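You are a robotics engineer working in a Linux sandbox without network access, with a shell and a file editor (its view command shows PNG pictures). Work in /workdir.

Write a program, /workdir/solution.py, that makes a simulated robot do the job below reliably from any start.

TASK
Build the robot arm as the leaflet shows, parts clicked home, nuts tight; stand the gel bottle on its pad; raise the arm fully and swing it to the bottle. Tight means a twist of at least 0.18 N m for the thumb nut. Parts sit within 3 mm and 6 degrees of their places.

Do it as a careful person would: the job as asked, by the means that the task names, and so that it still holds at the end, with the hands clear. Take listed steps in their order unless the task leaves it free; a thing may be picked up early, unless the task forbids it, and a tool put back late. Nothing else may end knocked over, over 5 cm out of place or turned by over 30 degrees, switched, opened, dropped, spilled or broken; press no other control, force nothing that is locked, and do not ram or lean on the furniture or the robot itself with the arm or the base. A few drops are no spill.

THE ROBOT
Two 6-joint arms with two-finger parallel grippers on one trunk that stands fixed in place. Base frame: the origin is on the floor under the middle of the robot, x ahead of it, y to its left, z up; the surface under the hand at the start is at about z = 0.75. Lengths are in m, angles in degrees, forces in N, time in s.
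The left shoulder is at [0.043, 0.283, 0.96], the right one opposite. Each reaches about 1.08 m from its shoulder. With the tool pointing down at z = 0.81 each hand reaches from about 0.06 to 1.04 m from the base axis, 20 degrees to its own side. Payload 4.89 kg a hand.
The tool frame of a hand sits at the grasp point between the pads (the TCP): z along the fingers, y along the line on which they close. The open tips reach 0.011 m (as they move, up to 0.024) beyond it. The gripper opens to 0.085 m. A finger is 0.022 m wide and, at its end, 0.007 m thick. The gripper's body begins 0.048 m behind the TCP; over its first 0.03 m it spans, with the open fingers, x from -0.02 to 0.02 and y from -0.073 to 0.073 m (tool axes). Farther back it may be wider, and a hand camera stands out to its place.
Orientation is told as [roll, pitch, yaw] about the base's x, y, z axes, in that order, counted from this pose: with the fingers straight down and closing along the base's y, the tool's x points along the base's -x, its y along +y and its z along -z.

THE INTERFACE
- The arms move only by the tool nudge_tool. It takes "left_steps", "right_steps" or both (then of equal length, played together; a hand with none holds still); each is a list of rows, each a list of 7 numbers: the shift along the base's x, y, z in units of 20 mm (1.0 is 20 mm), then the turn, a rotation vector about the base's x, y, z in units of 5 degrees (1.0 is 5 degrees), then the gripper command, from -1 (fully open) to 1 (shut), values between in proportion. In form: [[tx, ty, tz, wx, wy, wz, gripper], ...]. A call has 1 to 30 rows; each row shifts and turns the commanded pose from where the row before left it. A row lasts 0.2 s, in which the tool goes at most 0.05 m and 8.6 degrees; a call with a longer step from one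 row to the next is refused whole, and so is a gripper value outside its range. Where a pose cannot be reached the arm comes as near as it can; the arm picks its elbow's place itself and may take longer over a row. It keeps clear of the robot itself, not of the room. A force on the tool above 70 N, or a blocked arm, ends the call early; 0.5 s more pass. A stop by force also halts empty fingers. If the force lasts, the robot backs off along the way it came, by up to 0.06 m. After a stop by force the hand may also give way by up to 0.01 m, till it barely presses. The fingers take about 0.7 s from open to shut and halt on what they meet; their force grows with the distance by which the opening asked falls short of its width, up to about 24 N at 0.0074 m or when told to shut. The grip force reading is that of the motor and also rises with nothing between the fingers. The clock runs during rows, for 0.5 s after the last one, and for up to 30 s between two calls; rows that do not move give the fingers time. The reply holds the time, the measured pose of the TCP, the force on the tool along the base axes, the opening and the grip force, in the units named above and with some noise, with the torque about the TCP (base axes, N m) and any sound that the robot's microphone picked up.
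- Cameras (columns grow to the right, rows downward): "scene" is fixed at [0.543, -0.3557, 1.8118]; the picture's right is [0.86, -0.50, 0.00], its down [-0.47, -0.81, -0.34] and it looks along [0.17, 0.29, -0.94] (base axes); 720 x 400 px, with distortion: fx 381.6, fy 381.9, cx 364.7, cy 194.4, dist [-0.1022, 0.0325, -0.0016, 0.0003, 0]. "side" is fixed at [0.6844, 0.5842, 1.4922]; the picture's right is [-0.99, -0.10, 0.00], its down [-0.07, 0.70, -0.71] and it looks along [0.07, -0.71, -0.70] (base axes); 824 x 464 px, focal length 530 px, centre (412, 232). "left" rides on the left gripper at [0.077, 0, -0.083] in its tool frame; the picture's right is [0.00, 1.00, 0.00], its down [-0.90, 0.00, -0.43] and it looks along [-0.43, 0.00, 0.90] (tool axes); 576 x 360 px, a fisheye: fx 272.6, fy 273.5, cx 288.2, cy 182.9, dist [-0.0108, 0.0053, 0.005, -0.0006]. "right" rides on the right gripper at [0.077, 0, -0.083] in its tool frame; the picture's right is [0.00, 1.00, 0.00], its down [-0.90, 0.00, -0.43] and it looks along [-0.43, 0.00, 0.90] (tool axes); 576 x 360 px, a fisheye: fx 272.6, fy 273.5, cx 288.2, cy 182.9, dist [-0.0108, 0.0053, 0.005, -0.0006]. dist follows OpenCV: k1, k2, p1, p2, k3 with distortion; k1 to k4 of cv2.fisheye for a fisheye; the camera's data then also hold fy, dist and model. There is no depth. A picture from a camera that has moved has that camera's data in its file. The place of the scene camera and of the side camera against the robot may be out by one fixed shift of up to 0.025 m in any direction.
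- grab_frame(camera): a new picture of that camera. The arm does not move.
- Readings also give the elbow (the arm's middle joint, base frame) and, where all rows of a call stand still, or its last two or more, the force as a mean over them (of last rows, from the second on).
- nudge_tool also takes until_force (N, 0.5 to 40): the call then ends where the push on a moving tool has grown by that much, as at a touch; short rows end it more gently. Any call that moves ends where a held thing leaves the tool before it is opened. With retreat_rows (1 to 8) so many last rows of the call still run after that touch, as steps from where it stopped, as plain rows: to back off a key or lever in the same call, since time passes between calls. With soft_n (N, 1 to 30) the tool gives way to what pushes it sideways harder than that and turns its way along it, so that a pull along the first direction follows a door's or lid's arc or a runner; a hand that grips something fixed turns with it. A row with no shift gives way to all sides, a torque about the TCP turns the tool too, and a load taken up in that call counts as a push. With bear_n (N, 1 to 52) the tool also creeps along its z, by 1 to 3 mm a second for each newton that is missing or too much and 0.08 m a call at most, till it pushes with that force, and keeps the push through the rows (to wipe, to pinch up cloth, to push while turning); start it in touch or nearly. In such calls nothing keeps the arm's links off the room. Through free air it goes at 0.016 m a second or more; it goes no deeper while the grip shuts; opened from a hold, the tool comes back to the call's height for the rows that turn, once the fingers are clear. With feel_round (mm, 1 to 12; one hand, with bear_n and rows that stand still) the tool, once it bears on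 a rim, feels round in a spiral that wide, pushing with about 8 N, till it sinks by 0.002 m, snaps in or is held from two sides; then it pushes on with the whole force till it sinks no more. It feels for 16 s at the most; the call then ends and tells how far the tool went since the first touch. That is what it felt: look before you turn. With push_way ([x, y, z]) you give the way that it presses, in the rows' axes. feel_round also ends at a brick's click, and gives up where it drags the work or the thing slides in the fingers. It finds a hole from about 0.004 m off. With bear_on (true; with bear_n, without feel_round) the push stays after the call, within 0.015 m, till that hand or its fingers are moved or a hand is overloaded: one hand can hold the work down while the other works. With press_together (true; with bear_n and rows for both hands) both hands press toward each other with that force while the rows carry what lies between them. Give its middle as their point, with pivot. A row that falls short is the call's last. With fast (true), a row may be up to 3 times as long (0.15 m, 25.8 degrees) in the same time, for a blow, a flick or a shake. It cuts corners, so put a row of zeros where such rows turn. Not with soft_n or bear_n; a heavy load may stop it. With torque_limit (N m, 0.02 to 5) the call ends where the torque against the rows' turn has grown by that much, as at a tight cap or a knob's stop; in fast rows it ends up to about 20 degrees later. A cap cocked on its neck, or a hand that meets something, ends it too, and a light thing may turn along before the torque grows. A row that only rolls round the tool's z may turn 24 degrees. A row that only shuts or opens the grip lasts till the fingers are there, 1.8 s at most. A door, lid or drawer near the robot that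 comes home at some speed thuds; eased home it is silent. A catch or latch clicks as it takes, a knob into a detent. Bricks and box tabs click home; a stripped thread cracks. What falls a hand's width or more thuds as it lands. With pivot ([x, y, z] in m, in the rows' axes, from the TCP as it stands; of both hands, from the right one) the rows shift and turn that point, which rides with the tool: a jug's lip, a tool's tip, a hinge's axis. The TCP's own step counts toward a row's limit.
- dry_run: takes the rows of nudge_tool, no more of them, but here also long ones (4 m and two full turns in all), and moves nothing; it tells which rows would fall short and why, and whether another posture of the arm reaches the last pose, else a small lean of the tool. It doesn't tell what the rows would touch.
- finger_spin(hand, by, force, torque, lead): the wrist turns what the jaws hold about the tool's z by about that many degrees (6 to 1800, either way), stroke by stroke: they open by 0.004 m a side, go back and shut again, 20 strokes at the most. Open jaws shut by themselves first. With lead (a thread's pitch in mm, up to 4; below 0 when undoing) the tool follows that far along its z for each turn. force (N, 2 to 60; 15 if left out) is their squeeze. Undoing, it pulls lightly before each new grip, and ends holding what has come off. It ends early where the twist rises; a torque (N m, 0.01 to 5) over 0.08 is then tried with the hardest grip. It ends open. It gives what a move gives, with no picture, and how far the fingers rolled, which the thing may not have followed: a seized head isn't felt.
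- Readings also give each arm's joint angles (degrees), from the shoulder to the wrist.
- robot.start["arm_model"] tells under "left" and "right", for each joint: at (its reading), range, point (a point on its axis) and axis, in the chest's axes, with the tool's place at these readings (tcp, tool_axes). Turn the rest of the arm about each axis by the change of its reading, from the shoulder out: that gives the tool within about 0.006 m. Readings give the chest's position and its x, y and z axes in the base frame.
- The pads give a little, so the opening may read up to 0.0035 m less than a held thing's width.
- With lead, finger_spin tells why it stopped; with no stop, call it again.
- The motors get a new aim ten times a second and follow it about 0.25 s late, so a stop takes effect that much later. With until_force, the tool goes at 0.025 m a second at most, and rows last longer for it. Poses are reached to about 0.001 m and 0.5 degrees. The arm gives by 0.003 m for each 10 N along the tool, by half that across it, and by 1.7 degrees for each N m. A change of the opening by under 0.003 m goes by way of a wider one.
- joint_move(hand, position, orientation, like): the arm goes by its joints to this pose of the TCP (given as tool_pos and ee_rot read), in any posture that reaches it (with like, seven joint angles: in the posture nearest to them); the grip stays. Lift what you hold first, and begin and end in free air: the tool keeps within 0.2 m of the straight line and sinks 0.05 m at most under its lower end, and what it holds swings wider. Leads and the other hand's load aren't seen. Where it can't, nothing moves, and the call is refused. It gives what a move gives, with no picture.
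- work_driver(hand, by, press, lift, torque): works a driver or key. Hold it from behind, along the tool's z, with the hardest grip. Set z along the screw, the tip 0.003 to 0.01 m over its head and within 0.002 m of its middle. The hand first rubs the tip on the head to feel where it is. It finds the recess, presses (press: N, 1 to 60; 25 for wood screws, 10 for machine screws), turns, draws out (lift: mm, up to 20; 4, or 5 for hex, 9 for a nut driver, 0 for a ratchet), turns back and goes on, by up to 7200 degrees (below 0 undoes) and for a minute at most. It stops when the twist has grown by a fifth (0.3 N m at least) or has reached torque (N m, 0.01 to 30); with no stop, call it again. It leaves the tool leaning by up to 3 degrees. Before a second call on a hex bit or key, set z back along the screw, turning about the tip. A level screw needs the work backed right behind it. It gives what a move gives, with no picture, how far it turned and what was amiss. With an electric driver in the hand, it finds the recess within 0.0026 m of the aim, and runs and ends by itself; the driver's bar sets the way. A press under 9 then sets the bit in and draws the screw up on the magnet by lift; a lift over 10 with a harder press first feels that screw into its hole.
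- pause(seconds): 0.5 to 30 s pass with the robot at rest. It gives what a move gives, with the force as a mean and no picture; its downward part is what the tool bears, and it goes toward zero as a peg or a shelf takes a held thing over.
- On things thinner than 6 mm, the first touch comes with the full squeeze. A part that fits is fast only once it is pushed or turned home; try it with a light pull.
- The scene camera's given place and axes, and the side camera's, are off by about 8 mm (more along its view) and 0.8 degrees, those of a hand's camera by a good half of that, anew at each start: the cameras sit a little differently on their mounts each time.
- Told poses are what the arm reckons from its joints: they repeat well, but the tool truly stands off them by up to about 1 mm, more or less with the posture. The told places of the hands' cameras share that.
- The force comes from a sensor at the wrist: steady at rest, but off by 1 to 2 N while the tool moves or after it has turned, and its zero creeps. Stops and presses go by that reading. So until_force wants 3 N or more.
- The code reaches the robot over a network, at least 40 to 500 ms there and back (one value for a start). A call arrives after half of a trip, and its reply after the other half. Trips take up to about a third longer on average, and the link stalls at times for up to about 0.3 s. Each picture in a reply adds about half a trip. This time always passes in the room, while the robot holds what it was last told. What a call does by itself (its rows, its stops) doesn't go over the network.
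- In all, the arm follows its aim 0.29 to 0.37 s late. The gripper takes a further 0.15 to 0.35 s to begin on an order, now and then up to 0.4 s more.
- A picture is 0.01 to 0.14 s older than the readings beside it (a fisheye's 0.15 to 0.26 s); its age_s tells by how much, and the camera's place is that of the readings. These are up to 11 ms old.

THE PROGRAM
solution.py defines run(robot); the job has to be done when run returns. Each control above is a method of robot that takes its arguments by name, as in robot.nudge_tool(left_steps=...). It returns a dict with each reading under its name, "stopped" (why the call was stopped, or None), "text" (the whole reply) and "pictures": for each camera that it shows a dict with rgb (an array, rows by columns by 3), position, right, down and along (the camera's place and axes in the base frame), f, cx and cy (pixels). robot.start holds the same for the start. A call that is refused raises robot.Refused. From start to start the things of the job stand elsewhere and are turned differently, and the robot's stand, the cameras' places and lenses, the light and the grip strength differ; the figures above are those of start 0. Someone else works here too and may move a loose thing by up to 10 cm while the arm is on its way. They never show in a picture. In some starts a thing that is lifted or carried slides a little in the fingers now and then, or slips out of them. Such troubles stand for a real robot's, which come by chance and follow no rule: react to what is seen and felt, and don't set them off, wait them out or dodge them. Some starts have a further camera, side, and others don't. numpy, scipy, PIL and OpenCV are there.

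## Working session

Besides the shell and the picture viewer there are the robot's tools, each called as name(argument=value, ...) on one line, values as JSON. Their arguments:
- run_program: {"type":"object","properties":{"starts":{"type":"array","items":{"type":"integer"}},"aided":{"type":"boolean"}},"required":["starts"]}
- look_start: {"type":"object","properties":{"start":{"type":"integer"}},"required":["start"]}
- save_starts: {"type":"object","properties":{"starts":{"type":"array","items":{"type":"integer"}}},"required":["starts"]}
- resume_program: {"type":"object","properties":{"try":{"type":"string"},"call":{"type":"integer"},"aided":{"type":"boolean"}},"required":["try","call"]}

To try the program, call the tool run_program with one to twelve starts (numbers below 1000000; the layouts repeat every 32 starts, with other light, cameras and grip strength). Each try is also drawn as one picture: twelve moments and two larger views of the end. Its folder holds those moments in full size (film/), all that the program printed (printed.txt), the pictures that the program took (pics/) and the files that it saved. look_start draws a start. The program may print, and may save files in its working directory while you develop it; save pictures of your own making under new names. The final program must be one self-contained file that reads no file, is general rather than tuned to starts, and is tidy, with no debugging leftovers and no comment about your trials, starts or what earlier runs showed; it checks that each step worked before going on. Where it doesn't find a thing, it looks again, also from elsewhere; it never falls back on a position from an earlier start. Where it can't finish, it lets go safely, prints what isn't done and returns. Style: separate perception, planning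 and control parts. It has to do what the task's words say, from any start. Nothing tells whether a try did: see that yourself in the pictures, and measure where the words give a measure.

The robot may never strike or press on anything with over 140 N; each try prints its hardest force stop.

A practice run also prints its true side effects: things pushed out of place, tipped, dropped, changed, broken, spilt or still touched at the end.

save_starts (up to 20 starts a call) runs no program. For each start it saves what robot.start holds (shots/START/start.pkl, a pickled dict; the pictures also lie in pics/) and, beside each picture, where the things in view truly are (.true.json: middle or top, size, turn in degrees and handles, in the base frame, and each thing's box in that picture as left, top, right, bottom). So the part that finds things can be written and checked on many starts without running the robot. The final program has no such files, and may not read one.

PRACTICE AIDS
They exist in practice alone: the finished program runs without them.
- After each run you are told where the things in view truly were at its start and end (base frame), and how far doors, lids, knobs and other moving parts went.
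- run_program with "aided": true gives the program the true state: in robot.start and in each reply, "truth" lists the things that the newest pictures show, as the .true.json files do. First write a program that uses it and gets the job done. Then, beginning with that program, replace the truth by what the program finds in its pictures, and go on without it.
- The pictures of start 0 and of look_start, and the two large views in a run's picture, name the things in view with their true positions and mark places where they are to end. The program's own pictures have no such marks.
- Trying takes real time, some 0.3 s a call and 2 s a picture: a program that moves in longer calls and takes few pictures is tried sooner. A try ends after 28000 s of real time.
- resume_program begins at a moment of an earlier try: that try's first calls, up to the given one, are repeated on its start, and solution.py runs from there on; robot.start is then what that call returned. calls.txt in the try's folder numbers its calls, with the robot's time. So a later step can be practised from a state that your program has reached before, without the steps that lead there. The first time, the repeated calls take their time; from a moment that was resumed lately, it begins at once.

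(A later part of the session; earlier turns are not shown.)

```bash
cd /workdir; cat src/10_geometry.py src/20_models.py src/25_kinds.py
```

```text
import collections
import contextlib
import functools
import itertools
from dataclasses import dataclass, field

import cv2
import numpy as np
from scipy import ndimage
from scipy.spatial.transform import Rotation

# --------------------------------------------------------------------------------------
# Geometry. Lengths are in mm, angles in degrees, poses are 4 x 4 matrices.
# --------------------------------------------------------------------------------------

X, Y, Z = np.eye(3)


def unit(v):
    v = np.asarray(v, float)
    return v / (np.linalg.norm(v, axis=-1, keepdims=True) + 1e-12)


def dot(u, v):
    return np.sum(u * v, -1)


def pose(rot=np.eye(3), at=(0, 0, 0)):
    T = np.eye(4)
    T[:3, :3], T[:3, 3] = rot, at
    return T


def shift(x, y=None, z=None):
    return pose(at=x if y is None else (x, y, z))


def turn(axis, degrees=1.0, about=(0, 0, 0)):
    rot = cv2.Rodrigues(np.radians(np.asarray(axis, float) * degrees))[0]
    return pose(rot, about - rot @ np.asarray(about, float))


def twists(steps):
    """The poses for many steps of three shifts and a rotation vector."""
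    moves = np.tile(np.eye(4), (len(steps), 1, 1))
    moves[:, :3, :3] = Rotation.from_rotvec(steps[:, 3:], degrees=True).as_matrix()
    moves[:, :3, 3] = steps[:, :3]
    return moves


def swivel(u, v):
    """The shortest turn that takes the direction u to v."""
    axis = np.cross(unit(u), unit(v))
    if np.linalg.norm(axis) < 1e-6:
        axis = np.cross(u, np.roll(u, 1) * [1, 2, 3])
    return turn(unit(axis), angle(u, v))


def inv(T):
    return pose(T[:3, :3].T, -T[:3, :3].T @ T[:3, 3])


def apply(T, points):
    return np.asarray(points, float) @ T[:3, :3].T + T[:3, 3]


def rotvec(T):
    return Rotation.from_matrix(T[:3, :3]).as_rotvec(degrees=True)


def angle(u, v):
    return float(np.degrees(np.arccos(np.clip(unit(u) @ unit(v), -1, 1))))


def heading(T):
    return float(np.degrees(np.arctan2(T[1, 0], T[0, 0])))


def twist(step):
    """The pose for three shifts and a rotation vector."""
    return pose(cv2.Rodrigues(np.radians(step[3:]))[0], step[:3])


def untwist(T):
    return np.r_[T[:3, 3], rotvec(T)]


def blend(A, B, share):
    """The pose that lies this share of the way from A to B."""
    rot = turn(rotvec(B @ inv(A)), share)[:3, :3] @ A[:3, :3]
    return pose(rot, A[:3, 3] + share * (B[:3, 3] - A[:3, 3]))


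class Solid:
    """A convex prism: a counter-clockwise outline drawn out along z from low to high.

    sharp: how much its edges count in a picture. contrast: how strongly they show.
    """

    def __init__(self, outline, low, high, paint, frame=np.eye(4), smooth=False, sharp=1.0,
                 contrast=1.0):
        self.outline, self.low, self.high = np.asarray(outline, float), low, high
        self.paint, self.frame, self.smooth = paint, frame, smooth
        self.sharp, self.contrast = sharp, contrast
        self.runs = np.roll(self.outline, -1, 0) - self.outline
        self.sides = unit(np.cross(np.c_[self.runs, np.zeros(len(self.runs))], Z))
        normals = np.vstack([self.sides, Z, -Z]) @ frame[:3, :3].T
        offsets = np.r_[np.sum(self.sides[:, :2] * self.outline, 1), high, -low]
        self.planes = np.c_[normals, offsets + normals @ frame[:3, 3]]
        self.corners = apply(frame, [[*p, z] for p in self.outline for z in (low, high)])

    def moved(self, T):
        return Solid(self.outline, self.low, self.high, self.paint, T @ self.frame,
                     self.smooth, self.sharp, self.contrast)

    def edges(self, spacing):
        """Rows of point, direction, the two faces' normals and whether the faces blend."""
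        rows = []
        for i, (p, run, side) in enumerate(zip(self.outline, self.runs, self.sides)):
            along = unit([*run, 0])
            for s in _spread(np.linalg.norm(run), spacing, 0 if self.smooth else 1):
                rows.append([*(p + along[:2] * s), self.high, *along, *side, *Z, 0])
                if self.high - self.low > 0.5:
                    rows.append([*(p + along[:2] * s), self.low, *along, *side, *-Z, 0])
            if self.high - self.low > 2.5:
                for s in _spread(self.high - self.low, spacing, 1):
                    rows.append([*p, self.low + s, *Z, *side, *self.sides[i - 1], self.smooth])
        rows = np.array(rows)
        rows[:, :12] = (rows[:, :12].reshape(-1, 3) @ self.frame[:3, :3].T).reshape(-1, 12)
        rows[:, :3] += self.frame[:3, 3]
        return rows

    def patches(self, spacing):
        """Rows of point, normal and area that tile the surface."""
        rows = []
        lengths = np.linalg.norm(self.runs, axis=1)
        ends = np.cumsum(lengths)
        heights = _spread(self.high - self.low, spacing)
        if self.smooth:
            walk = _spread(ends[-1], min(spacing, ends[-1] / 6))
            walk = [(s, ends[-1] / len(walk)) for s in walk]
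        else:
            walk = [(end - s, length / len(_spread(length, spacing)))
                    for end, length in zip(ends, lengths) for s in _spread(length, spacing)]
        for s, width in walk:
            i = np.searchsorted(ends, s)
            p = self.outline[i] + self.runs[i] * (1 - (ends[i] - s) / lengths[i])
            area = width * (self.high - self.low) / len(heights)
            rows += [[*p, self.low + h, *self.sides[i], area] for h in heights]
        low, high = self.outline.min(0), self.outline.max(0)
        grid = low + np.array(list(itertools.product(*[_spread(d, spacing) for d in high - low])))
        grid = grid[np.all(grid @ self.sides[:, :2].T
                           <= np.sum(self.sides[:, :2] * self.outline, 1) + 1e-6, 1)]
        area = cv2.contourArea(self.outline.astype(np.float32)) / max(len(grid), 1)
        rows += [[*p, z, *n, area] for p in grid for z, n in ((self.high, Z), (self.low, -Z))]
        rows = np.array(rows)
        rows[:, :3] = apply(self.frame, rows[:, :3])
        rows[:, 3:6] = rows[:, 3:6] @ self.frame[:3, :3].T
        return rows


def _tagged(rows, *values):
    return np.c_[rows, np.tile(values, (len(rows), 1))]


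def _spread(length, spacing, margin=0.0):
    margin = min(margin, length / 4)
    count = max(1, round((length - 2 * margin) / spacing))
    return margin + (np.arange(count) + 0.5) * (length - 2 * margin) / count


def box(xs, ys, zs, paint, **more):
    (x0, x1), (y0, y1), (z0, z1) = [(-s / 2, s / 2) if np.isscalar(s) else sorted(s)
                                    for s in (xs, ys, zs)]
    return Solid([(x0, y0), (x1, y0), (x1, y1), (x0, y1)], z0, z1, paint, **more)


def rod(centre, diameter, zs, paint, **more):
    count = 12 if diameter < 8 else 24 if diameter < 40 else 64
    a = (np.arange(count) + 0.5) * 2 * np.pi / count
    outline = np.asarray(centre) + diameter / 2 * np.c_[np.cos(a), np.sin(a)]
    return Solid(outline, min(zs), max(zs), paint, smooth=True, **more)


def _sphere(count):
    z, around = 1 - (2 * np.arange(count) + 1) / count, np.arange(count) * 2.39996
    return np.c_[np.sqrt(1 - z * z)[:, None] * np.c_[np.cos(around), np.sin(around)], z]


SIGHTS = _sphere(200)


class Shape:
    """A rigid thing made of solids."""

    def __init__(self, solids, edge_spacing=2.0, patch_spacing=4.0):
        self.solids = solids
        self.edge_spacing, self.patch_spacing = edge_spacing, patch_spacing
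        self.planes = np.vstack([s.planes for s in solids]).astype(np.float32)
        self.firsts = np.cumsum([0] + [len(s.planes) for s in solids[:-1]])
        self.corners = np.vstack([s.corners for s in solids])
        self.low, self.high = self.corners.min(0), self.corners.max(0)
        self.middle = (self.low + self.high) / 2
        self.radius = np.linalg.norm(self.corners - self.middle, axis=1).max()

    def edges(self):
        """As Solid.edges, with the solid's sharpness and contrast in further columns."""
        rows = np.vstack([_tagged(s.edges(self.edge_spacing), s.sharp, s.contrast)
                          for s in self.solids if s.sharp])
        return rows[self.distance(rows[:, :3]) > -0.3]

    def patches(self):
        """As Solid.patches, the bare ones alone, with the solid's number in a further column."""
        rows = np.vstack([_tagged(s.patches(self.patch_spacing), i)
                          for i, s in enumerate(self.solids)])
        broad = Shape([s for s in self.solids if np.ptp(s.outline, axis=0).max() > 6])
        return rows[(broad.distance(rows[:, :3] + 0.03 * rows[:, 3:6]) > 0) & (rows[:, 6] > 2)]

    def contour(self, eye):
        """The edges that show from there: points and directions, weights and contrasts."""
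        rows = self.edges
        to_eye = unit(eye - rows[:, :3])
        first, second = (np.sum(rows[:, i:i + 3] * to_eye, 1) > 0 for i in (6, 9))
        rim, crease = first != second, first & second & (rows[:, 12] == 0)
        keep = (rim | crease) & (np.abs(np.sum(rows[:, 3:6] * to_eye, 1)) < 0.94)
        keep[keep] = ~self.hides(rows[keep, :3], eye)
        return rows[keep, :6], np.where(rim[keep], 1.0, 0.35) * rows[keep, 13], rows[keep, 14]

    def contours(self):
        """For each of the SIGHTS, 80 rows of point, direction and the length that it stands for."""
        table = []
        for sight in SIGHTS:
            rows, trust, _ = self.contour(self.middle + 300 * sight)
            sums = np.cumsum(trust)
            rows = rows[np.searchsorted(sums, (np.arange(80) + 0.5) / 80 * sums[-1])]
            table.append(np.c_[rows, np.full(80, sums[-1] * self.edge_spacing / 80)])
        return np.array(table, np.float32)

    def distance(self, points):
        """How far points lie outside (near corners a little less); negative inside."""
        heights = self.planes[:, :3] @ np.asarray(points, np.float32).T - self.planes[:, 3:]
        return np.maximum.reduceat(heights, self.firsts).min(0)

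    def hides(self, points, eye, grown=-0.15):
        """Which points have this shape, grown by so much, between them and the eye."""
        start = (self.planes[:, :3] @ eye - self.planes[:, 3] - grown).astype(np.float32)[:, None]
        rate = self.planes[:, :3] @ (points - eye).T.astype(np.float32)
        rate[np.abs(rate) < 1e-6] = 1e-6
        at = -start / rate
        enters = np.maximum.reduceat(np.where(rate < 0, at, 0), self.firsts)
        leaves = np.minimum.reduceat(np.where(rate > 0, at, 1), self.firsts)
        return np.any(np.maximum(enters, 0) < np.minimum(leaves, 1), 0)


# --------------------------------------------------------------------------------------
# What is known beforehand: the kit's shapes, the leaflet's places and the gripper.
# A part's frame lies under its middle and is parallel to the base's once it is fitted.
# --------------------------------------------------------------------------------------

TABLE = 750.0
BOARD_TOP = 10.0
PLATE_TOP = 12.0
TURNTABLE_TOP = 22.0
ARM_TOP = 68.0
FOREARM_TOP = ARM_TOP + 12
BLOCK_TOP = FOREARM_TOP + 13
PIVOT = np.array([-100.0, 37.0, 60.0])
PAD = np.array([128.3, -64.5, PLATE_TOP])
STUDS, STUD_TOP = (-44.0, 8.0), 91.5
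THREAD_PITCH = 0.7
RAISED, SWUNG = 25.0, 24.0

# A paint is a list of shades: weight, then mean and spread of the logarithmic colour
# (brightness, red over green, green over blue).
PAINTS = dict(
    cream=[(0.75, (5.0, 0.045, 0.075), (0.3, 0.04, 0.045)),
           (0.25, (4.55, 0.06, 0.1), (0.25, 0.03, 0.04))],
    plate=[(1, (4.19, -0.06, -0.1), (0.2, 0.035, 0.035))],
    mat=[(1, (4.55, -0.05, -0.085), (0.2, 0.035, 0.035))],
    wood=[(1, (4.6, 0.28, 0.42), (0.3, 0.06, 0.14))],
    teal=[(0.7, (4.1, -0.48, -0.1), (0.38, 0.17, 0.05)),
          (0.3, (3.2, -0.7, -0.12), (0.55, 0.22, 0.055))],
    letters=[(1, (5.0, -0.01, 0.04), (0.28, 0.08, 0.06))],
    orange=[(0.55, (4.27, 0.6, 0.38), (0.3, 0.1, 0.14)),
            (0.45, (3.95, 0.73, 0.55), (0.33, 0.07, 0.14))],
    red=[(0.6, (4.25, 0.85, -0.02), (0.3, 0.28, 0.12)),
         (0.4, (4.0, 1.22, 0.05), (0.32, 0.18, 0.06))],
    blue=[(0.65, (4.5, -0.38, -0.39), (0.27, 0.14, 0.07)),
          (0.35, (4.1, -0.55, -0.45), (0.33, 0.1, 0.05))],
    brass=[(0.7, (4.25, 0.26, 0.92), (0.45, 0.08, 0.2)),
           (0.15, (3.4, 0.2, 0.95), (0.25, 0.06, 0.15)),
           (0.15, (3.3, 0.55, 1.7), (0.25, 0.06, 0.35))],
    black=[(0.8, (3.7, 0.01, -0.04), (0.35, 0.06, 0.06)),
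           (0.2, (3.05, 0.02, -0.04), (0.3, 0.08, 0.09))],
    steel=[(0.85, (4.35, 0.03, 0.0), (0.4, 0.07, 0.07)),
           (0.15, (3.95, 0.2, 0.13), (0.25, 0.15, 0.14))],
    navy=[(0.7, (4.1, 0.09, -0.38), (0.33, 0.08, 0.14)),
          (0.3, (3.7, 0.0, -0.65), (0.45, 0.14, 0.2))],
    gel=[(1, (4.68, 0.0, 0.11), (0.25, 0.08, 0.11))])
GROUND_PAINTS = {"plate", "mat", "wood"}

ALONG_X = turn(Y, 90)
ALONG_Y = turn(X, 90)


def _plate_solids():
    solids = [box(338.5, 188.5, (0, PLATE_TOP), "plate", sharp=0.15),
              rod(PAD[:2], 56.7, (PLATE_TOP, PLATE_TOP + 0.1), "orange"),
              rod(PAD[:2], 48.5, (PLATE_TOP, PLATE_TOP + 0.2), "cream"),
              Solid([(34, -8.4), (37.1, -24.6), (50.3, -14.1)], 12, 12.1, "cream"),
              box((71.2, 84.8), (18.5, 55.5), (PLATE_TOP, 67.5), "teal"),
              box((71.2, 84.8), (18.5, 21.2), (67.5, 72), "teal", sharp=0.5),
              box((71.2, 84.8), (52.8, 55.5), (67.5, 72), "teal", sharp=0.5)]
    for cell in (-117, -43):
        for x in (cell - 22, cell + 22):
            xs = (x - 2.8, x + 2.8)
            solids += [box(xs, (-74.6, -55.4), (PLATE_TOP, 15.5), None, sharp=0.5),
                       box(xs, (-77.2, -74.6), (PLATE_TOP, 25), None, sharp=0.5),
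                       box(xs, (-55.4, -52.8), (PLATE_TOP, 25), None, sharp=0.5)]
        for x, paint in ((cell - 34.5, None), (cell + 34.7, "red")):
            solids.append(box((x - 1.1, x + 1.1), (-70.8, -59.2), (PLATE_TOP, 27), paint))
    return solids


def _turntable_solids():
    cheek = [(-26, 21), (26, 21), (18, 64), (14, 72), (8, 76), (-8, 76), (-14, 72), (-18, 64)]
    across = shift(*PIVOT[:2], 0) @ ALONG_Y
    solids = [rod(PIVOT[:2], 111.5, (PLATE_TOP, 21.2), "teal")]
    for s in (-1, 1):
        solids += [Solid(cheek, *sorted((s * 16.8, s * 22.4)), "teal", across, sharp=0.4),
                   rod((0, PIVOT[2]), 15.7, (s * 22.4, s * 24.6), None, frame=across),
                   rod((PIVOT[0] + 9 * s, 77.5), 5.2, (21.2, 29), "cream")]
    return solids


def _upper_arm_solids():
    y = PIVOT[1]
    solids = [box((-155.3, 21.5), (y - 15.8, y + 15.8), (53, ARM_TOP - 0.4), "cream")]
    solids += [rod((x, y), 5, (ARM_TOP - 0.4, 75.5), "cream", sharp=0.3) for x in (-148.5, -134.5)]
    solids += [rod((x, y), 5.5, (ARM_TOP - 0.4, STUD_TOP), None) for x in STUDS]
    solids += [box((-73.9, 16.5), (57.8, 62.2), (s * 15.7, s * 15.9), "orange",
                   frame=shift(0, y, 0) @ ALONG_Y) for s in (-1, 1)]
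    return solids


def _board_solids():
    solids = [box(560, 300, (0, BOARD_TOP), "mat")]
    solids += [box((x - 5, x + 5), (-125, -85), (BOARD_TOP, 17), "wood") for x in (112, 232)]
    solids += [box((x - 4, x + 4), (y - 2, y + 2), (BOARD_TOP, 15), "wood")
               for x in (-247, -203, -157, -113) for y in (-114.5, -95.5)]
    return solids


PLATE, TURNTABLE, UPPER_ARM = _plate_solids(), _turntable_solids(), _upper_arm_solids()
BASE = Shape(PLATE + TURNTABLE + UPPER_ARM, 3.0, 12.0)
BOARD = Shape(_board_solids(), 8.0, 25.0)


def swing_pose(swung):
    return turn(Z, -swung, PIVOT)


def arm_pose(raised, swung):
    return swing_pose(swung) @ turn(Y, -raised, PIVOT)


def tip_reach(gap):
    """How far the fingertips stand out beyond the TCP at this opening."""
    return np.sqrt(57.5 ** 2 - (gap / 2 - 5.5) ** 2) - 33


@functools.lru_cache(None)
def gripper_shape(gap):
    """The hand in its tool frame. The first two solids are the pads."""
    half, tip = gap / 2 + 0.35, tip_reach(gap) - 0.2
    sideways = pose(np.array([Y, Z, X]).T)

    def bar(start, end, width, depth):
        run = unit(np.subtract(end, start)) * width / 2
        side = np.array([-run[1], run[0]])
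        ends = [start - side - run / 2, end - side + run / 2, end + run,
                end + side + run / 2, start + side - run / 2]
        return Solid(ends, -depth / 2, depth / 2, None, sideways, sharp=0)

    crank = np.radians(39 - 46 * gap / 85)
    knee = np.array([30.6 + 31.7 * np.cos(crank), -83.5 + 31.7 * np.sin(crank)])
    joint, knuckle = np.array([half + 7, tip - 44]), np.array([half + 25.5, tip - 50])
    pad = [(-11, 37.5), (-11, 3), (-8, 0), (8, 0), (11, 3), (11, 37.5)]
    finger = [Solid(pad, half, half + 6.6, None, shift(0, 0, tip) @ turn(X, -90)),
              box(14, (half + 6.6, half + 13), (tip - 38, tip - 6.5), None, sharp=0),
              bar(np.array([13.2, -77.5]), joint, 13, 35), bar(joint, knuckle, 13, 22),
              bar(knee, knuckle, 13, 28), bar(np.array([30.6, -83.5]), knee, 14, 14)]
    solids = [s.moved(turn(Z, a)) for s in finger for a in (0, 180)]
    palm = [(-40, -85), (40, -85), (40, -75), (21, -44), (-21, -44), (-40, -75)]
    solids += [Solid(palm, -16, 16, None, sideways, sharp=0),
               rod((0, 0), 78, (-150, -80), None, sharp=0)]
    return Shape(solids)


HAND_CAMERA = pose(np.array([Y, [-0.902, 0, -0.4317], [-0.4317, 0, 0.902]]).T, (77, 0, -83))


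@functools.lru_cache(None)
def hand_points(gap):
    """Points on the hand: close-set ones on the fingers' ends, and wide-set ones on the rest."""
    solids = gripper_shape(gap).solids
    ends = [s.edges(5.0)[:, :3] for s in solids[:4]] + [s.corners for s in solids[:4]]
    housings = [box(30, 30, (-28, 1), None, frame=HAND_CAMERA),
                box((-60, -35), 50, (-125, -80), None), rod((0, 0), 82, (-200, -150), None)]
    rest = [s.corners for s in solids[4:-1] + housings[:2]]
    rest += [Shape(solids[4:] + housings, patch_spacing=18).patches[:, :3]]
    return _thinned(np.vstack(ends), 3.0), _thinned(np.vstack(rest), 9.0)


def _thinned(points, spacing):
    """The points, without those that lie close to one that stands out farther."""
    kept = np.empty((0, 3))
    for point in points[np.argsort(-np.linalg.norm(points - points.mean(0), axis=1))]:
        if np.all(np.linalg.norm(kept - point, axis=1) > spacing):
            kept = np.vstack([kept, point])
    return kept


def _sockets(xs, z=0.0, diameter=5.5):
    return [rod((x, 0), diameter, (z - 0.05, z + 0.05), None, sharp=2) for x in xs]


def _cell_solids():
    axis = shift(0, 0, 9) @ ALONG_X
    return [rod((0, 0), 18, (-31.8, 20.2), "blue", frame=axis),
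            rod((0, 0), 18, (20.2, 31.8), "red", frame=axis)]


def _cover_solids():
    """The cover, with the straight strokes of the word on its top."""
    top = (26.7, 26.8)
    stems = [(-65.1, -65.1, -13.2, 13), (-49, -49, 0.5, 8.5), (-41.5, -41.5, -5.5, 5.5),
             (-21, -21, -5.5, 5.5), (-7.3, -13.8, -13.2, 13), (-6, 0, -8, 8), (7.6, 1.6, -8, 8),
             (8.6, 15.2, -13.2, 13), (23.3, 23.3, -13.2, 13), (48.1, 48.1, -13.2, 13),
             (64.6, 64.6, 1.5, 8.5), (66, 59.5, -13.2, -3.3)]
    bars = [(-62.2, -52, 10.8), (-62.2, -52, -2), (-36, -26.5, 11.1), (-36, -26.5, -11.2),
            (26.2, 41, 10.8), (26.2, 40, 0), (26.2, 41.6, -11), (51, 62, 10.8), (51, 62, -1)]
    solids = [box(154.5, 32, (0, top[0]), "teal"), box(150, 27, (-0.1, 0), "teal", sharp=0.7)]
    solids += [Solid([(a - 2.8, low), (a + 2.8, low), (b + 2.8, high), (b - 2.8, high)], *top,
                     "letters", sharp=0.8) for a, b, low, high in stems]
    return solids + [box((a, b), (y - 2.2, y + 2.2), top, "letters", sharp=0.8) for a, b, y in bars]


def _motor_solids(size, paint, can, height, sockets):
    return [box(*size[:2], (0, size[2]), paint),
            rod((0, 0), can, (size[2], height - 5), "steel", sharp=0.6),
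            rod((0, 0), can - 2.4, (height - 5, height - 2), "black"),
            rod((0, 0), 5.4, (height - 2, height), "black", sharp=0.3),
            *_sockets((-sockets, sockets))]


def _block_solids():
    solids = [box(27.8, 57.6, (0, 12.8), "orange"), rod((0, 0), 13.6, (12.8, 16.3), "steel")]
    return solids + _sockets((-7, 7)) + [rod((x, y), 5, (12.8, 20.8), "orange", sharp=0.3)
                                         for x in (-7, 7) for y in (-22.5, 22.5)]


def _jaw_solids():
    return [box((-34.8, -7), 13, (0, 12.9), "cream"), box((-7, 17), 9.4, (0.5, 12.6), "cream"),
            box((17, 34.8), 11, (1, 12), "black"), *_sockets((-28, -14))]


def _forearm_solids():
    solids = [box(164.6, 27.8, (0, 11.5), "teal")]
    solids += _sockets((-66.5, -14.5)) + _sockets((-66.5, -14.5), 11.5)
    return solids + [rod((x, 0), 5, (11.5, 19.3), None, sharp=0.8, contrast=0.45)
                     for x in (18.5, 32.5, 60.5, 74.5)]


def _nut_solids():
    return [rod((0, 0), 24.5, (4.8, 13.8), "black"), rod((0, 0), 13, (0, 4.8), "black", sharp=0.3),
            *(rod((0, 0), 5.4, (z - 0.05, z + 0.05), None, sharp=0.5) for z in (0, 13.8))]


def _bottle_solids():
    """The cap, the gel as it shows through the clear bottle, and the bottle's empty top."""
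    a = (np.arange(32) + 0.5) * np.pi / 16
    ring = np.c_[np.cos(a), np.sin(a)]
    oval = np.sign(ring) * np.abs(ring) ** 0.8 * (18.1, 11.3)
    return [rod((0, 0), 22.6, (76.8, 102), "navy"),
            Solid(oval, 0, 63, "gel", smooth=True, sharp=0.5),
            Solid(oval, 63, 72, None, smooth=True, sharp=0)]


@dataclass(eq=False)
class Kind:
    """A kind of loose part. Its first solid has the paint by which it is sought.

    downs: the directions in its frame that can face the ground, the proper one first.
    holds: where fingers may take it, as a box's middle and size and the axes to close along.
    alike: how many turns about its z leave it the same.
    seats: its places in the base's frame.
    bulge: by how much it may be wider between the fingers than a hold says.
    """
    name: str
    solids: list
    downs: list
    holds: list
    alike: int
    seats: list
    clicks: bool = True
    rolls: bool = False
    host: object = None
    bulge: float = 3.0

    def __post_init__(self):
        size = np.ptp(np.vstack([s.corners for s in self.solids]), axis=0).max()
        self.shape = Shape(self.solids, 1.5, 6.0 if size < 120 else 8.5)
        self.symmetries = [turn(Z, a) for a in np.arange(self.alike) * 360 / self.alike]
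        self.seats = [shift(seat) for seat in self.seats]

    def levelled(self, T):
        """The pose, turned about the middle till the nearest face to lie on is level."""
        down = max(self.downs, key=lambda d: -T[2, :3] @ d)
        middle = apply(T, self.shape.middle)
        return shift(middle) @ swivel(T[:3, :3] @ down, -Z) @ shift(-middle) @ T

    def unrolled(self, T):
        """For a part that is round about its x, the like pose whose y is level."""
        roll = np.degrees(np.arctan2(-T[2, 1], T[2, 2])) if self.rolls else 0
        return T @ turn(X, roll, self.shape.middle)

    def rest(self, down):
        """The pose in which it lies that way on z = 0 with its middle over the origin."""
        T = swivel(down, -Z)
        middle = apply(T, self.shape.middle)
        return shift(-middle[0], -middle[1], -apply(T, self.shape.corners)[:, 2].min()) @ T


LINE = PIVOT[1]
CELL = Kind("cell", _cell_solids(), [-Z],
            [((0, 0, 9), (40, 18, 14), "y"), ((0, 0, 9), (63.6, 16, 16), "x")], 1,
            [(-117, -65, 15.5), (-43, -65, 15.5)], rolls=True)
COVER = Kind("battery cover", _cover_solids(), [-Z, Y, -Y, Z, X, -X],
             [((x, 0, 13.3), (44, 32, 26.7), "yz") for x in (0, -52, 52)], 1,
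             [(-80, -65, PLATE_TOP)])
WEIGHT = Kind("counterweight", [box(25.6, 29.6, (0, 17.8), "brass"), *_sockets((-7, 7))],
              [-Z, Y, X, Z], [((0, 0, 8.9), (25.6, 29.6, 17.8), "xyz")], 2,
              [(-141.5, LINE, ARM_TOP)])
SHOULDER = Kind("shoulder motor", _motor_solids((35.7, 25.3, 44.2), "orange", 22.6, 75, 9),
                [-Z, Y, X], [((0, 0, z), (35.7, 25.6, 24), "xy") for z in (32, 20)], 2,
                [(PIVOT[0], 77.5, TURNTABLE_TOP)])
FOREARM = Kind("forearm", _forearm_solids(), [-Z, Y, -Y, unit([-8.3, 0, 98.3]), X, -X],
               [((x, 0, 5.7), (40, 27.8, 11.5), axes)
                for x, axes in ((0, "yz"), (-40, "yz"), (40, "y"))], 1,
               [(22.5, LINE, ARM_TOP)], clicks=False)
NUT = Kind("thumb nut", _nut_solids(), [-Z, X, Z], [((0, 0, 7.3), (16, 24.5, 13), "y")], 24,
           [(x, LINE, FOREARM_TOP) for x in STUDS], clicks=False)
BLOCK = Kind("gripper block", _block_solids(), [-Z, Y, X, Z],
             [((0, 0, 6.4), (27.8, 57.6, 12.8), "xy")], 2, [(90, LINE, FOREARM_TOP)],
             host=FOREARM)
WRIST = Kind("wrist motor", _motor_solids((28, 21.7, 15.6), "cream", 16.5, 37.8, 7), [-Z, Y, X],
             [((0, 0, 7.7), (28, 22, 15.5), "xy")], 2, [(48, LINE, FOREARM_TOP)], host=FOREARM)
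JAW = Kind("jaw", _jaw_solids(), [-Z, Y, -Y, Z],
           [((-21, 0, 6.4), (27.8, 13, 12.9), "yz"), ((0, 0, 6.4), (69.6, 11, 11), "x")], 1,
           [(111, LINE + y, BLOCK_TOP) for y in (-22.5, 22.5)], host=BLOCK)
BOTTLE = Kind("gel bottle", _bottle_solids(), [-Z, Y],
              [((0, 0, z), (35.5, 24.8, 30), "xy") for z in (56, 44)], 2, [PAD], clicks=False,
              bulge=13)

LEAFLET = [CELL, CELL, COVER, WEIGHT, SHOULDER, FOREARM, NUT, NUT, BLOCK, WRIST, JAW, JAW, BOTTLE]
```

```bash
cd /workdir; cat src/30_camera.py src/35_colour.py src/40_edges.py src/45_base.py
```

```text
# --------------------------------------------------------------------------------------
# Perception: pictures
# --------------------------------------------------------------------------------------

@dataclass
class Camera:
    """How a camera differs from its description: its seat on the mount and its colour cast."""
    mount: np.ndarray = field(default_factory=lambda: np.eye(4))
    cast: np.ndarray = field(default_factory=lambda: np.zeros(3))


class View:
    """One picture of a hand's camera, whose frame has x right, y down and z along."""

    def __init__(self, picture, camera, gap):
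        u, _, vt = np.linalg.svd(np.array([picture[k] for k in ("right", "down", "along")]).T)
        self.told = pose(u @ vt, np.asarray(picture["position"]) * 1000)
        self.tool = self.told @ inv(HAND_CAMERA)
        self.camera, self.gripper = camera, gripper_shape(round(gap, 1))
        self.focal = np.array([picture["f"], picture["fy"]])
        self.centre = np.array([picture["cx"], picture["cy"]])
        self.dist = [float(k) for k in picture["dist"]]
        self.rgb = np.asarray(picture["rgb"])
        self.tone = cv2.GaussianBlur(np.sqrt(self.rgb.astype(np.float32) + 8) * 16, (0, 0), 0.6)
        self.remount()

    def remount(self):
        self.pose = self.told @ self.camera.mount

    @property
    def eye(self):
        return self.pose[:3, 3]

    def grain(self):
        """The picture's edges, softened, as the cosine and sine of twice their direction."""
        u, v = (cv2.Sobel(self.tone, cv2.CV_32F, i, 1 - i, scale=1 / 8) for i in (1, 0))
        energy = (u * u + v * v).mean(2)
        field = np.dstack([(v * v - u * u).mean(2), -2 * (u * v).mean(2)])
        around = cv2.GaussianBlur(energy, (0, 0), 1.5)
        return cv2.GaussianBlur(field / (around + 12)[..., None], (0, 0), 0.8)

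    def project(self, points):
        local = (points - self.eye.astype(points.dtype)) @ self.pose[:3, :3].astype(points.dtype)
        x, y, z = local[..., 0], local[..., 1], local[..., 2]
        r = np.sqrt(x * x + y * y) + 1e-9
        t = np.minimum(np.arctan2(r, z), 1.5)
        s, k = t * t, self.dist
        gain = t * (1 + s * (k[0] + s * (k[1] + s * (k[2] + s * k[3])))) / r
        (fx, fy), (cx, cy) = self.focal.tolist(), self.centre.tolist()
        return np.stack([x * gain * fx + cx, y * gain * fy + cy], -1)

    def within(self, pixels, margin=3):
        height, width = self.rgb.shape[:2]
        u, v = pixels[..., 0], pixels[..., 1]
        radius = np.hypot(u - self.centre[0], v - self.centre[1])
        return (v > margin) & (v < height - 1 - margin) & (radius < width / 2 - margin)

    def sees(self, points, screens=()):
        """Which points are in the picture and behind neither the gripper nor the screens."""
        seen = self.within(self.project(points))
        for shape, T, grown in [(self.gripper, self.tool, 0.5), *screens]:
            back = inv(T)
            ahead, eye = apply(back, points[seen]), apply(back, self.eye)
            rays = unit(ahead - eye)
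            near = np.linalg.norm(np.cross(shape.middle - eye, rays), axis=1) < shape.radius + 2
            if near.any():
                seen[np.flatnonzero(seen)[near]] = ~shape.hides(ahead[near], eye, grown)
        return seen

    def silhouette(self, solids, T, border=1):
        mask = np.zeros(self.rgb.shape[:2], np.uint8)
        for solid in solids:
            pixels = self.project(apply(T, solid.corners))
            cv2.fillConvexPoly(mask, cv2.convexHull(np.round(pixels).astype(np.int32)), 1)
        return cv2.dilate(mask, np.ones((2 * border + 1,) * 2, np.uint8)) > 0


def sample(image, pixels):
    """The image's values at a two-dimensional array of pixel places."""
    pixels = np.asarray(pixels, np.float32)
    return cv2.remap(image, pixels[..., 0], pixels[..., 1], cv2.INTER_LINEAR,
                     borderMode=cv2.BORDER_CONSTANT)


# --------------------------------------------------------------------------------------
# Perception: finding shapes by their paints
# --------------------------------------------------------------------------------------

def log_colour(rgb):
    logs = np.log(cv2.GaussianBlur(rgb.astype(np.float32), (0, 0), 0.7) + 6)
    return logs @ np.array([[1 / 3, 1, 0], [1 / 3, -1, 1], [1 / 3, 0, -1]], np.float32)


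def balance(camera, views):
    """Takes the camera's colour cast from the greys of the board and the base plate."""
    grid = np.mgrid[600:960:6, -460:220:6].reshape(2, -1).T
    points = np.c_[grid, np.full(len(grid), TABLE + PLATE_TOP)]
    colours = np.vstack([sample(log_colour(v.rgb), v.project(points)[None])[0][v.sees(points)]
                         for v in views])
    grey = seen = (np.array(PAINTS["mat"][0][1]) + PAINTS["plate"][0][1]) / 2
    for width in (0.12, 0.1, 0.08, 0.06, 0.05, 0.04, 0.04):
        weights = np.exp(-0.5 * np.sum((colours - seen)[:, 1:] ** 2, 1) / width ** 2)
        seen = weights @ colours / weights.sum()
    camera.cast = seen - grey


class Evidence:
    """How much each pixel of a view speaks for each paint; naught where it is accounted for.

    A colour is weighed against how common it is in the picture, away from the part sought.
    """

    def __init__(self, view, known=(), sought=None):
        self.view = view
        self.colour = log_colour(view.rgb) - view.camera.cast.astype(np.float32)
        grid = np.indices(view.rgb.shape[:2]).transpose(1, 2, 0)[..., ::-1]
        self.open = view.within(grid) & ~view.silhouette(view.gripper.solids, view.tool, 3)
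        widths, counts = np.array([0.12, 0.04, 0.04]), (32, 72, 64)
        bins = np.clip((self.colour - (2, -1.3, -0.9)) / widths, 0, np.subtract(counts, 1))
        bins = np.ravel_multi_index(tuple(bins.astype(int).transpose(2, 0, 1)), counts)
        around = self.open
        if sought:
            around = around & ~view.silhouette(sought.kind.solids, sought.pose, 14)
        share = np.bincount(bins[around], minlength=np.prod(counts)) / (around.sum() + 1)
        density = ndimage.gaussian_filter(share.reshape(counts), 0.8) / widths.prod()
        self._usual = np.log(density.astype(np.float32).ravel() + 0.05)[bins]
        self._odds = {}
        for shape, T in known:
            self.account_for(shape, T)

    def odds(self, paint):
        if paint not in self._odds:
            density = 1e-6
            for weight, mean, spread in PAINTS[paint]:
                spread = np.float32(spread)
                distance = np.square(self.colour - np.float32(mean)) @ spread ** -2
                density = density + np.exp(-0.5 * distance) * (weight / spread.prod() / 15.7)
            usual = 0.5 if paint in GROUND_PAINTS else self._usual
            self._odds[paint] = np.clip(np.log(density) - usual, -2, 2.5)
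        return self._odds[paint]

    def account_for(self, shape, T):
        """Takes out the pixels that show this thing, unless it serves as the ground."""
        for paint in {s.paint for s in shape.solids} - GROUND_PAINTS:
            mask = self.view.silhouette([s for s in shape.solids if s.paint == paint], T, 2)
            if paint and mask.any():
                matching = (self.odds(paint) > -1).astype(np.uint8)
                mask &= cv2.dilate(matching, np.ones((5, 5), np.uint8)) > 0
            self.open &= ~mask

    def map(self, paint):
        return self.odds(paint) * self.open


class Matcher:
    """Scores poses of a shape by how well its paints and its contour agree with the pictures."""

    def __init__(self, shape, evidences):
        self.shape, self.evidences = shape, evidences
        paints = np.array([str(s.paint) for s in shape.solids])[shape.patches[:, 7].astype(int)]
        self.groups = [(shape.patches[paints == paint].astype(np.float32),
                        [e.map(paint) for e in evidences])
                       for paint in sorted(set(paints) - {"None"})]

    def _sights(self, poses, view):
        eyes = np.einsum("nji,nj->ni", poses[:, :3, :3], view.eye - poses[:, :3, 3])
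        return unit(eyes - self.shape.middle).astype(np.float32)

    def paint_scores(self, poses):
        """The log odds of each pose, summed over the area that faces the cameras."""
        poses = np.asarray(poses, np.float32)
        total = np.zeros(len(poses))
        for patches, maps in self.groups:
            points = patches[:, :3] @ poses[:, :3, :3].transpose(0, 2, 1) + poses[:, None, :3, 3]
            for evidence, odds in zip(self.evidences, maps):
                facing = np.maximum(self._sights(poses, evidence.view) @ patches[:, 3:6].T, 0)
                total += (sample(odds, evidence.view.project(points)) * facing) @ patches[:, 6]
        return total

    def scores(self, poses):
        poses = np.asarray(poses, np.float32)
        total = self.paint_scores(poses)
        back, at = poses[:, :3, :3].transpose(0, 2, 1), poses[:, None, :3, 3]
        for view in (e.view for e in self.evidences):
            rows = self.shape.contours[np.argmax(self._sights(poses, view) @ SIGHTS.T, 1)]
            pixels = view.project(rows[..., :3] @ back + at)
            u, v = (view.project((rows[..., :3] + rows[..., 3:6]) @ back + at) - pixels).T
            cosine, sine = sample(view.grain, pixels).T
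            along = (cosine * (u * u - v * v) + sine * 2 * u * v) / (u * u + v * v + 1e-6)
            total += 20 * (along - 0.2).sum(0) * rows[:, 0, 6]
        return total

    def agreement(self, T):
        """The mean log odds over what is in view, and the share of the shape that this is."""
        seen = whole = 1e-6
        for patches, _ in self.groups:
            for evidence in self.evidences:
                sight = self._sights(T[None], evidence.view)[0]
                area = np.maximum(patches[:, 3:6] @ sight, 0) * patches[:, 6]
                pixels = evidence.view.project(apply(T, patches[None, :, :3]))
                seen += area @ sample(evidence.open.astype(np.float32), pixels)[0]
                whole += area.sum()
        return self.paint_scores([T])[0] / max(seen, 0.2 * whole), seen / whole

    def placings(self, T, place, corners, spacing):
        """T at all headings, shifted so that each point amid the corners comes to the place."""
        low, high = apply(T, corners).min(0), apply(T, corners).max(0)
        xs, ys = (low[i] + _spread(high[i] - low[i], spacing) for i in (0, 1))
        anchored = np.array([shift(-x, -y, 0) @ T for x in xs for y in ys])
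        turns = np.outer(np.arange(0, 360, min(15, 50 * spacing / self.shape.radius)), np.eye(6)[5])
        return (shift(*place[:2], 0) @ twists(turns)[:, None] @ anchored).reshape(-1, 4, 4)

    def evolve(self, poses, score, step, rounds, level=False, keep=12, brood=8):
        """The best poses that come of these by random steps, which move them by about step."""
        random = np.random.default_rng(0)
        half = (self.shape.high - self.shape.low) / 2
        spread = step * np.r_[1, 1, 1, np.degrees(1 / np.sqrt(half @ half - half ** 2))]
        spread *= [1, 1, 0, 0, 0, 1] if level else 1
        centre = shift(self.shape.middle)
        poses = np.asarray(poses)
        scores = score(poses)
        for shrink in np.geomspace(1, 0.2, rounds):
            best = np.argsort(-scores)[:keep]
            size = (len(best) * brood, 6)
            steps = random.normal(size=size) * (random.random(size) < 0.6) * spread * shrink
            young = np.repeat(poses[best], brood, 0) @ centre @ twists(steps) @ inv(centre)
            poses, scores = np.vstack([poses[best], young]), np.r_[scores[best], score(young)]
        return poses[np.argmax(scores)]


def blobs(paint, evidences, region, heights, size, count):
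    """The places in the region (x and y bounds) where the views agree most on this paint."""
    cell = 4.0
    xs, ys = (np.arange(*bounds, cell, dtype=np.float32) for bounds in region)
    maps = [np.dstack([e.map(paint), e.open]).astype(np.float32) for e in evidences]
    layers = []
    for z in heights:
        points = np.dstack([*np.meshgrid(xs, ys), np.full((len(ys), len(xs)), z, np.float32)])
        odds, seen = sum(sample(m, e.view.project(points))
                         for m, e in zip(maps, evidences)).transpose(2, 0, 1)
        spot, around = (cv2.GaussianBlur(odds / (seen + 0.5), (0, 0), width / cell)
                        for width in (size, 3 * size))
        layers.append(np.where(spot > -0.3, spot - 0.7 * around, 0))
    score, level = np.max(layers, 0), np.argmax(layers, 0)
    peaks = (score == ndimage.maximum_filter(score, int(6 * size / cell) | 1)) & (score > 0.1)
    peaks = sorted(np.argwhere(peaks).tolist(), key=lambda p: -score[p[0], p[1]])[:count]
    return [np.array([xs[j], ys[i], heights[level[i, j]]], float) for i, j in peaks]


def best_for(evidences, point, count):
    """The evidences whose views show the point unhidden, the nearest first."""
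    point = np.asarray(point, float)
    showing = [e for e in evidences if e.view.sees(point[None])[0]]
    return sorted(showing, key=lambda e: np.linalg.norm(e.view.eye - point))[:count]


# --------------------------------------------------------------------------------------
# Perception: fitting shapes to the edges in pictures
# --------------------------------------------------------------------------------------

class Outline:
    """The edge points of a posed shape that one view shows, with the contrast across each."""

    STEP = 0.5

    def __init__(self, shape, T, view, reach, screens=()):
        self.view = view
        rows, trust, contrast = shape.contour(apply(inv(T), view.eye))
        seen = view.sees(apply(T, rows[:, :3]), screens)
        rows, self.trust = rows[seen], trust[seen]
        self.points = rows[:, :3]
        self.pixels = view.project(apply(T, self.points))
        along = view.project(apply(T, self.points + 0.1 * rows[:, 3:6])) - self.pixels
        self.trust *= np.minimum(1, np.linalg.norm(along, axis=1) * shape.edge_spacing * 4)
        along = unit(along)
        self.across = along[:, ::-1] * [1, -1]
        count = int(np.ceil(reach / self.STEP))
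        self.offsets = np.arange(-count, count + 1) * self.STEP
        self.peaks = np.zeros((len(rows), len(self.offsets)))
        self.places = self.peaks + self.offsets
        if len(rows):
            self._find_peaks(along, count)
            self.peaks /= contrast[seen, None]

    def _find_peaks(self, along, count):
        steps = np.arange(-count - 2, count + 3) * self.STEP
        line = self.pixels[:, None] + steps[:, None] * self.across[:, None]
        tone = sum(sample(self.view.tone, line + s * along[:, None]) for s in (-1, 0, 1)) / 3
        slope = tone[:, 2:] - tone[:, :-2]
        grey = slope.mean(2)
        slope = np.sqrt(grey ** 2 + 2 * np.sum((slope - grey[..., None]) ** 2, 2))
        before, here, after = slope[:, :-2], slope[:, 1:-1], slope[:, 2:]
        self.peaks = np.where((here >= before) & (here > after), here, 0)
        bend = np.minimum(before - 2 * here + after, -1e-6)
        self.places = self.offsets + self.STEP * np.clip((before - after) / (2 * bend), -1, 1)

    def offset(self, T):
        """How far across its edge each point has moved when the shape has the pose T."""
        points = self.points @ T[..., :3, :3].swapaxes(-1, -2) + T[..., None, :3, 3]
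        return dot(self.view.project(points) - self.pixels, self.across)

    def match(self, T, slack):
        """Each point's way to its likeliest edge (pixels) and the weight that this deserves."""
        gaps = self.places - self.offset(T)[:, None]
        strength = self.peaks ** 2 / (self.peaks ** 2 + 36) * (self.peaks + 10) ** 0.5
        best = np.argmax(strength * np.exp(-0.5 * (gaps / (1.5 * slack)) ** 2), 1)
        rows = np.arange(len(best))
        gap, peak = gaps[rows, best], self.peaks[rows, best]
        return gap, self.trust * peak ** 2 / (peak ** 2 + 36) / (1 + (gap / slack) ** 2) ** 2

    def rates(self, T, frame):
        """How the offsets change when the shape shifts and turns in the given frame."""
        world = apply(T, self.points)
        pixels = self.view.project(world)
        slope = np.stack([np.sum((self.view.project(world + 0.01 * axis) - pixels)
                                 * self.across, 1) for axis in frame[:3, :3].T], 1) / 0.01
        return np.c_[slope, np.radians(np.cross(apply(inv(frame), world), slope))]


@dataclass
class Fit:
    """What has been fitted, with the amount of edge that it calls for and the amount found."""
    values: np.ndarray
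    pose: np.ndarray
    wanted: float
    found: float

    @property
    def support(self):
        return self.found / (self.wanted + 5)

    @property
    def weight(self):
        return self.found - 0.25 * self.wanted


def adjust(shapes, poses_for, doubt, views, reach, screens=(), start=None):
    """Finds the values, each near zero within its doubt, that put the shapes on the views' edges.

    poses_for: gives the shapes' poses for the values. reach: how far to look, in pixels.
    """
    stiffness = np.diag(1 / np.asarray(doubt, float) ** 2)
    values = np.zeros(len(doubt)) if start is None else np.array(start, float)
    for slacks in ((reach / 2, reach / 2, reach / 3, reach / 4), (1.0, 0.8, 0.7, 0.6, 0.6)):
        poses = poses_for(values)
        varied = np.array([poses_for(values + step) for step in 0.01 * np.eye(len(values))])
        outlines = []
        for i, view in itertools.product(range(len(shapes)), views):
            others = [(s, T, 0.0) for j, (s, T) in enumerate(zip(shapes, poses)) if j != i]
            outline = Outline(shapes[i], poses[i], view, 2 * slacks[0] + 1, [*screens, *others])
            outlines.append((i, outline, outline.offset(varied[:, i]).T / 0.01))
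        for slack in slacks:
            normal, pull = stiffness.copy(), -stiffness @ values
            for i, outline, rate in outlines:
                gap, weight = outline.match(poses[i], slack)
                weight = weight / (4 * slack ** 2)
                normal += rate.T @ (rate * weight[:, None])
                pull += rate.T @ (weight * gap)
            values = values + np.linalg.solve(normal, pull)
            poses = poses_for(values)
    return Fit(values, poses[0], sum(o.trust.sum() for _, o, _ in outlines),
               sum(o.match(poses[i], 1.2)[1].sum() for i, o, _ in outlines))


def fit_edges(shape, T, views, doubt, reach=4.0, screens=(), axes=np.eye(4), start=None):
    """Adjusts one shape by three shifts along the axes and three turns about its middle."""
    frame = pose(axes[:3, :3], apply(T, shape.middle))
    within = inv(frame) @ T
    return adjust([shape], lambda step: [frame @ twist(step) @ within], doubt, views, reach,
                  screens, start)


# --------------------------------------------------------------------------------------
# Perception: the base, the board and the cameras' mounts
# --------------------------------------------------------------------------------------

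WORKSPACE = ((380.0, 1100.0), (-760.0, 480.0))
LANDMARKS = Shape(BASE.solids[1:], 3.0, 9.0)


def find_base(views, landmarks=LANDMARKS):
    """The base's rough pose, or None."""
    evidences = [Evidence(v) for v in views]
    found = []
    for blob in blobs("teal", evidences, WORKSPACE, [TABLE + 35], 15, 6):
        matcher = Matcher(landmarks, best_for(evidences, blob, 5))
        poses = matcher.placings(shift(0, 0, TABLE + BOARD_TOP), blob, TURNTABLE[0].corners, 20)
        found.append(matcher.evolve(poses, matcher.paint_scores, 10, 6, True, 8, 6))
    if not found:
        return None
    matcher = Matcher(landmarks, evidences)
    T = matcher.evolve(found, matcher.paint_scores, 5, 6, True, 4, 8)
    return T if matcher.agreement(T)[0] > 0.3 else None


def calibrate(camera, views, base):
    """Fits the camera's mount to the base and the finger pads; returns the base's fit."""
    doubt = np.array([5, 5, 8, 0.5, 0.5, 0.5, 6, 6, 0.7, 0.1, 0.1, 3])
    first = base
    for slack in (8, 8, 6, 5, 4, 3, 2.5, 2, 1.5, 1, 0.8, 0.6, 0.6):
        normal = np.diag(doubt ** -2.0)
        pull = -normal @ np.r_[untwist(camera.mount), untwist(inv(first) @ base)]
        for view in views:
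            pads = Shape(view.gripper.solids[:2], 1.0)
            for shape, T in [(BASE, base)] + [(pads, view.tool)] * (slack < 3):
                outline = Outline(shape, T, view, 2 * slack + 1)
                gap, weight = outline.match(T, slack)
                rate = np.c_[-outline.rates(T, view.pose), outline.rates(T, T) * (shape is BASE)]
                weight = weight / (4 * slack ** 2)
                normal += rate.T @ (rate * weight[:, None])
                pull += rate.T @ (weight * gap)
        step = np.linalg.solve(normal, pull)
        camera.mount, base = camera.mount @ twist(step[:6]), base @ twist(step[6:])
        for view in views:
            view.remount()
    return fit_edges(BASE, base, views, [1, 1, 0.5, 0.05, 0.05, 0.3], 2)


def find_board(views, base):
    """The pose of the board on which the base stands. Its racks are on the robot's side."""
    matcher = Matcher(BOARD, [Evidence(v) for v in views])
    for _, maps in matcher.groups:
        for odds, view in zip(maps, views):
            odds[view.silhouette(BASE.solids, base)] = 0
    level = shift(0, 0, base[2, 3] - BOARD_TOP)
    poses = matcher.placings(level, base[:3, 3], BOARD.corners * 0.8, 40)
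    T = matcher.evolve(poses[poses[:, 0, 1] > 0.5], matcher.paint_scores, 25, 14, True)
    for reach in (10, 6, 4):
        T = fit_edges(BOARD, T, views, [5, 5, 0.1, 0.01, 0.01, 2], reach, [(BASE, base, 0)]).pose
    return T
```

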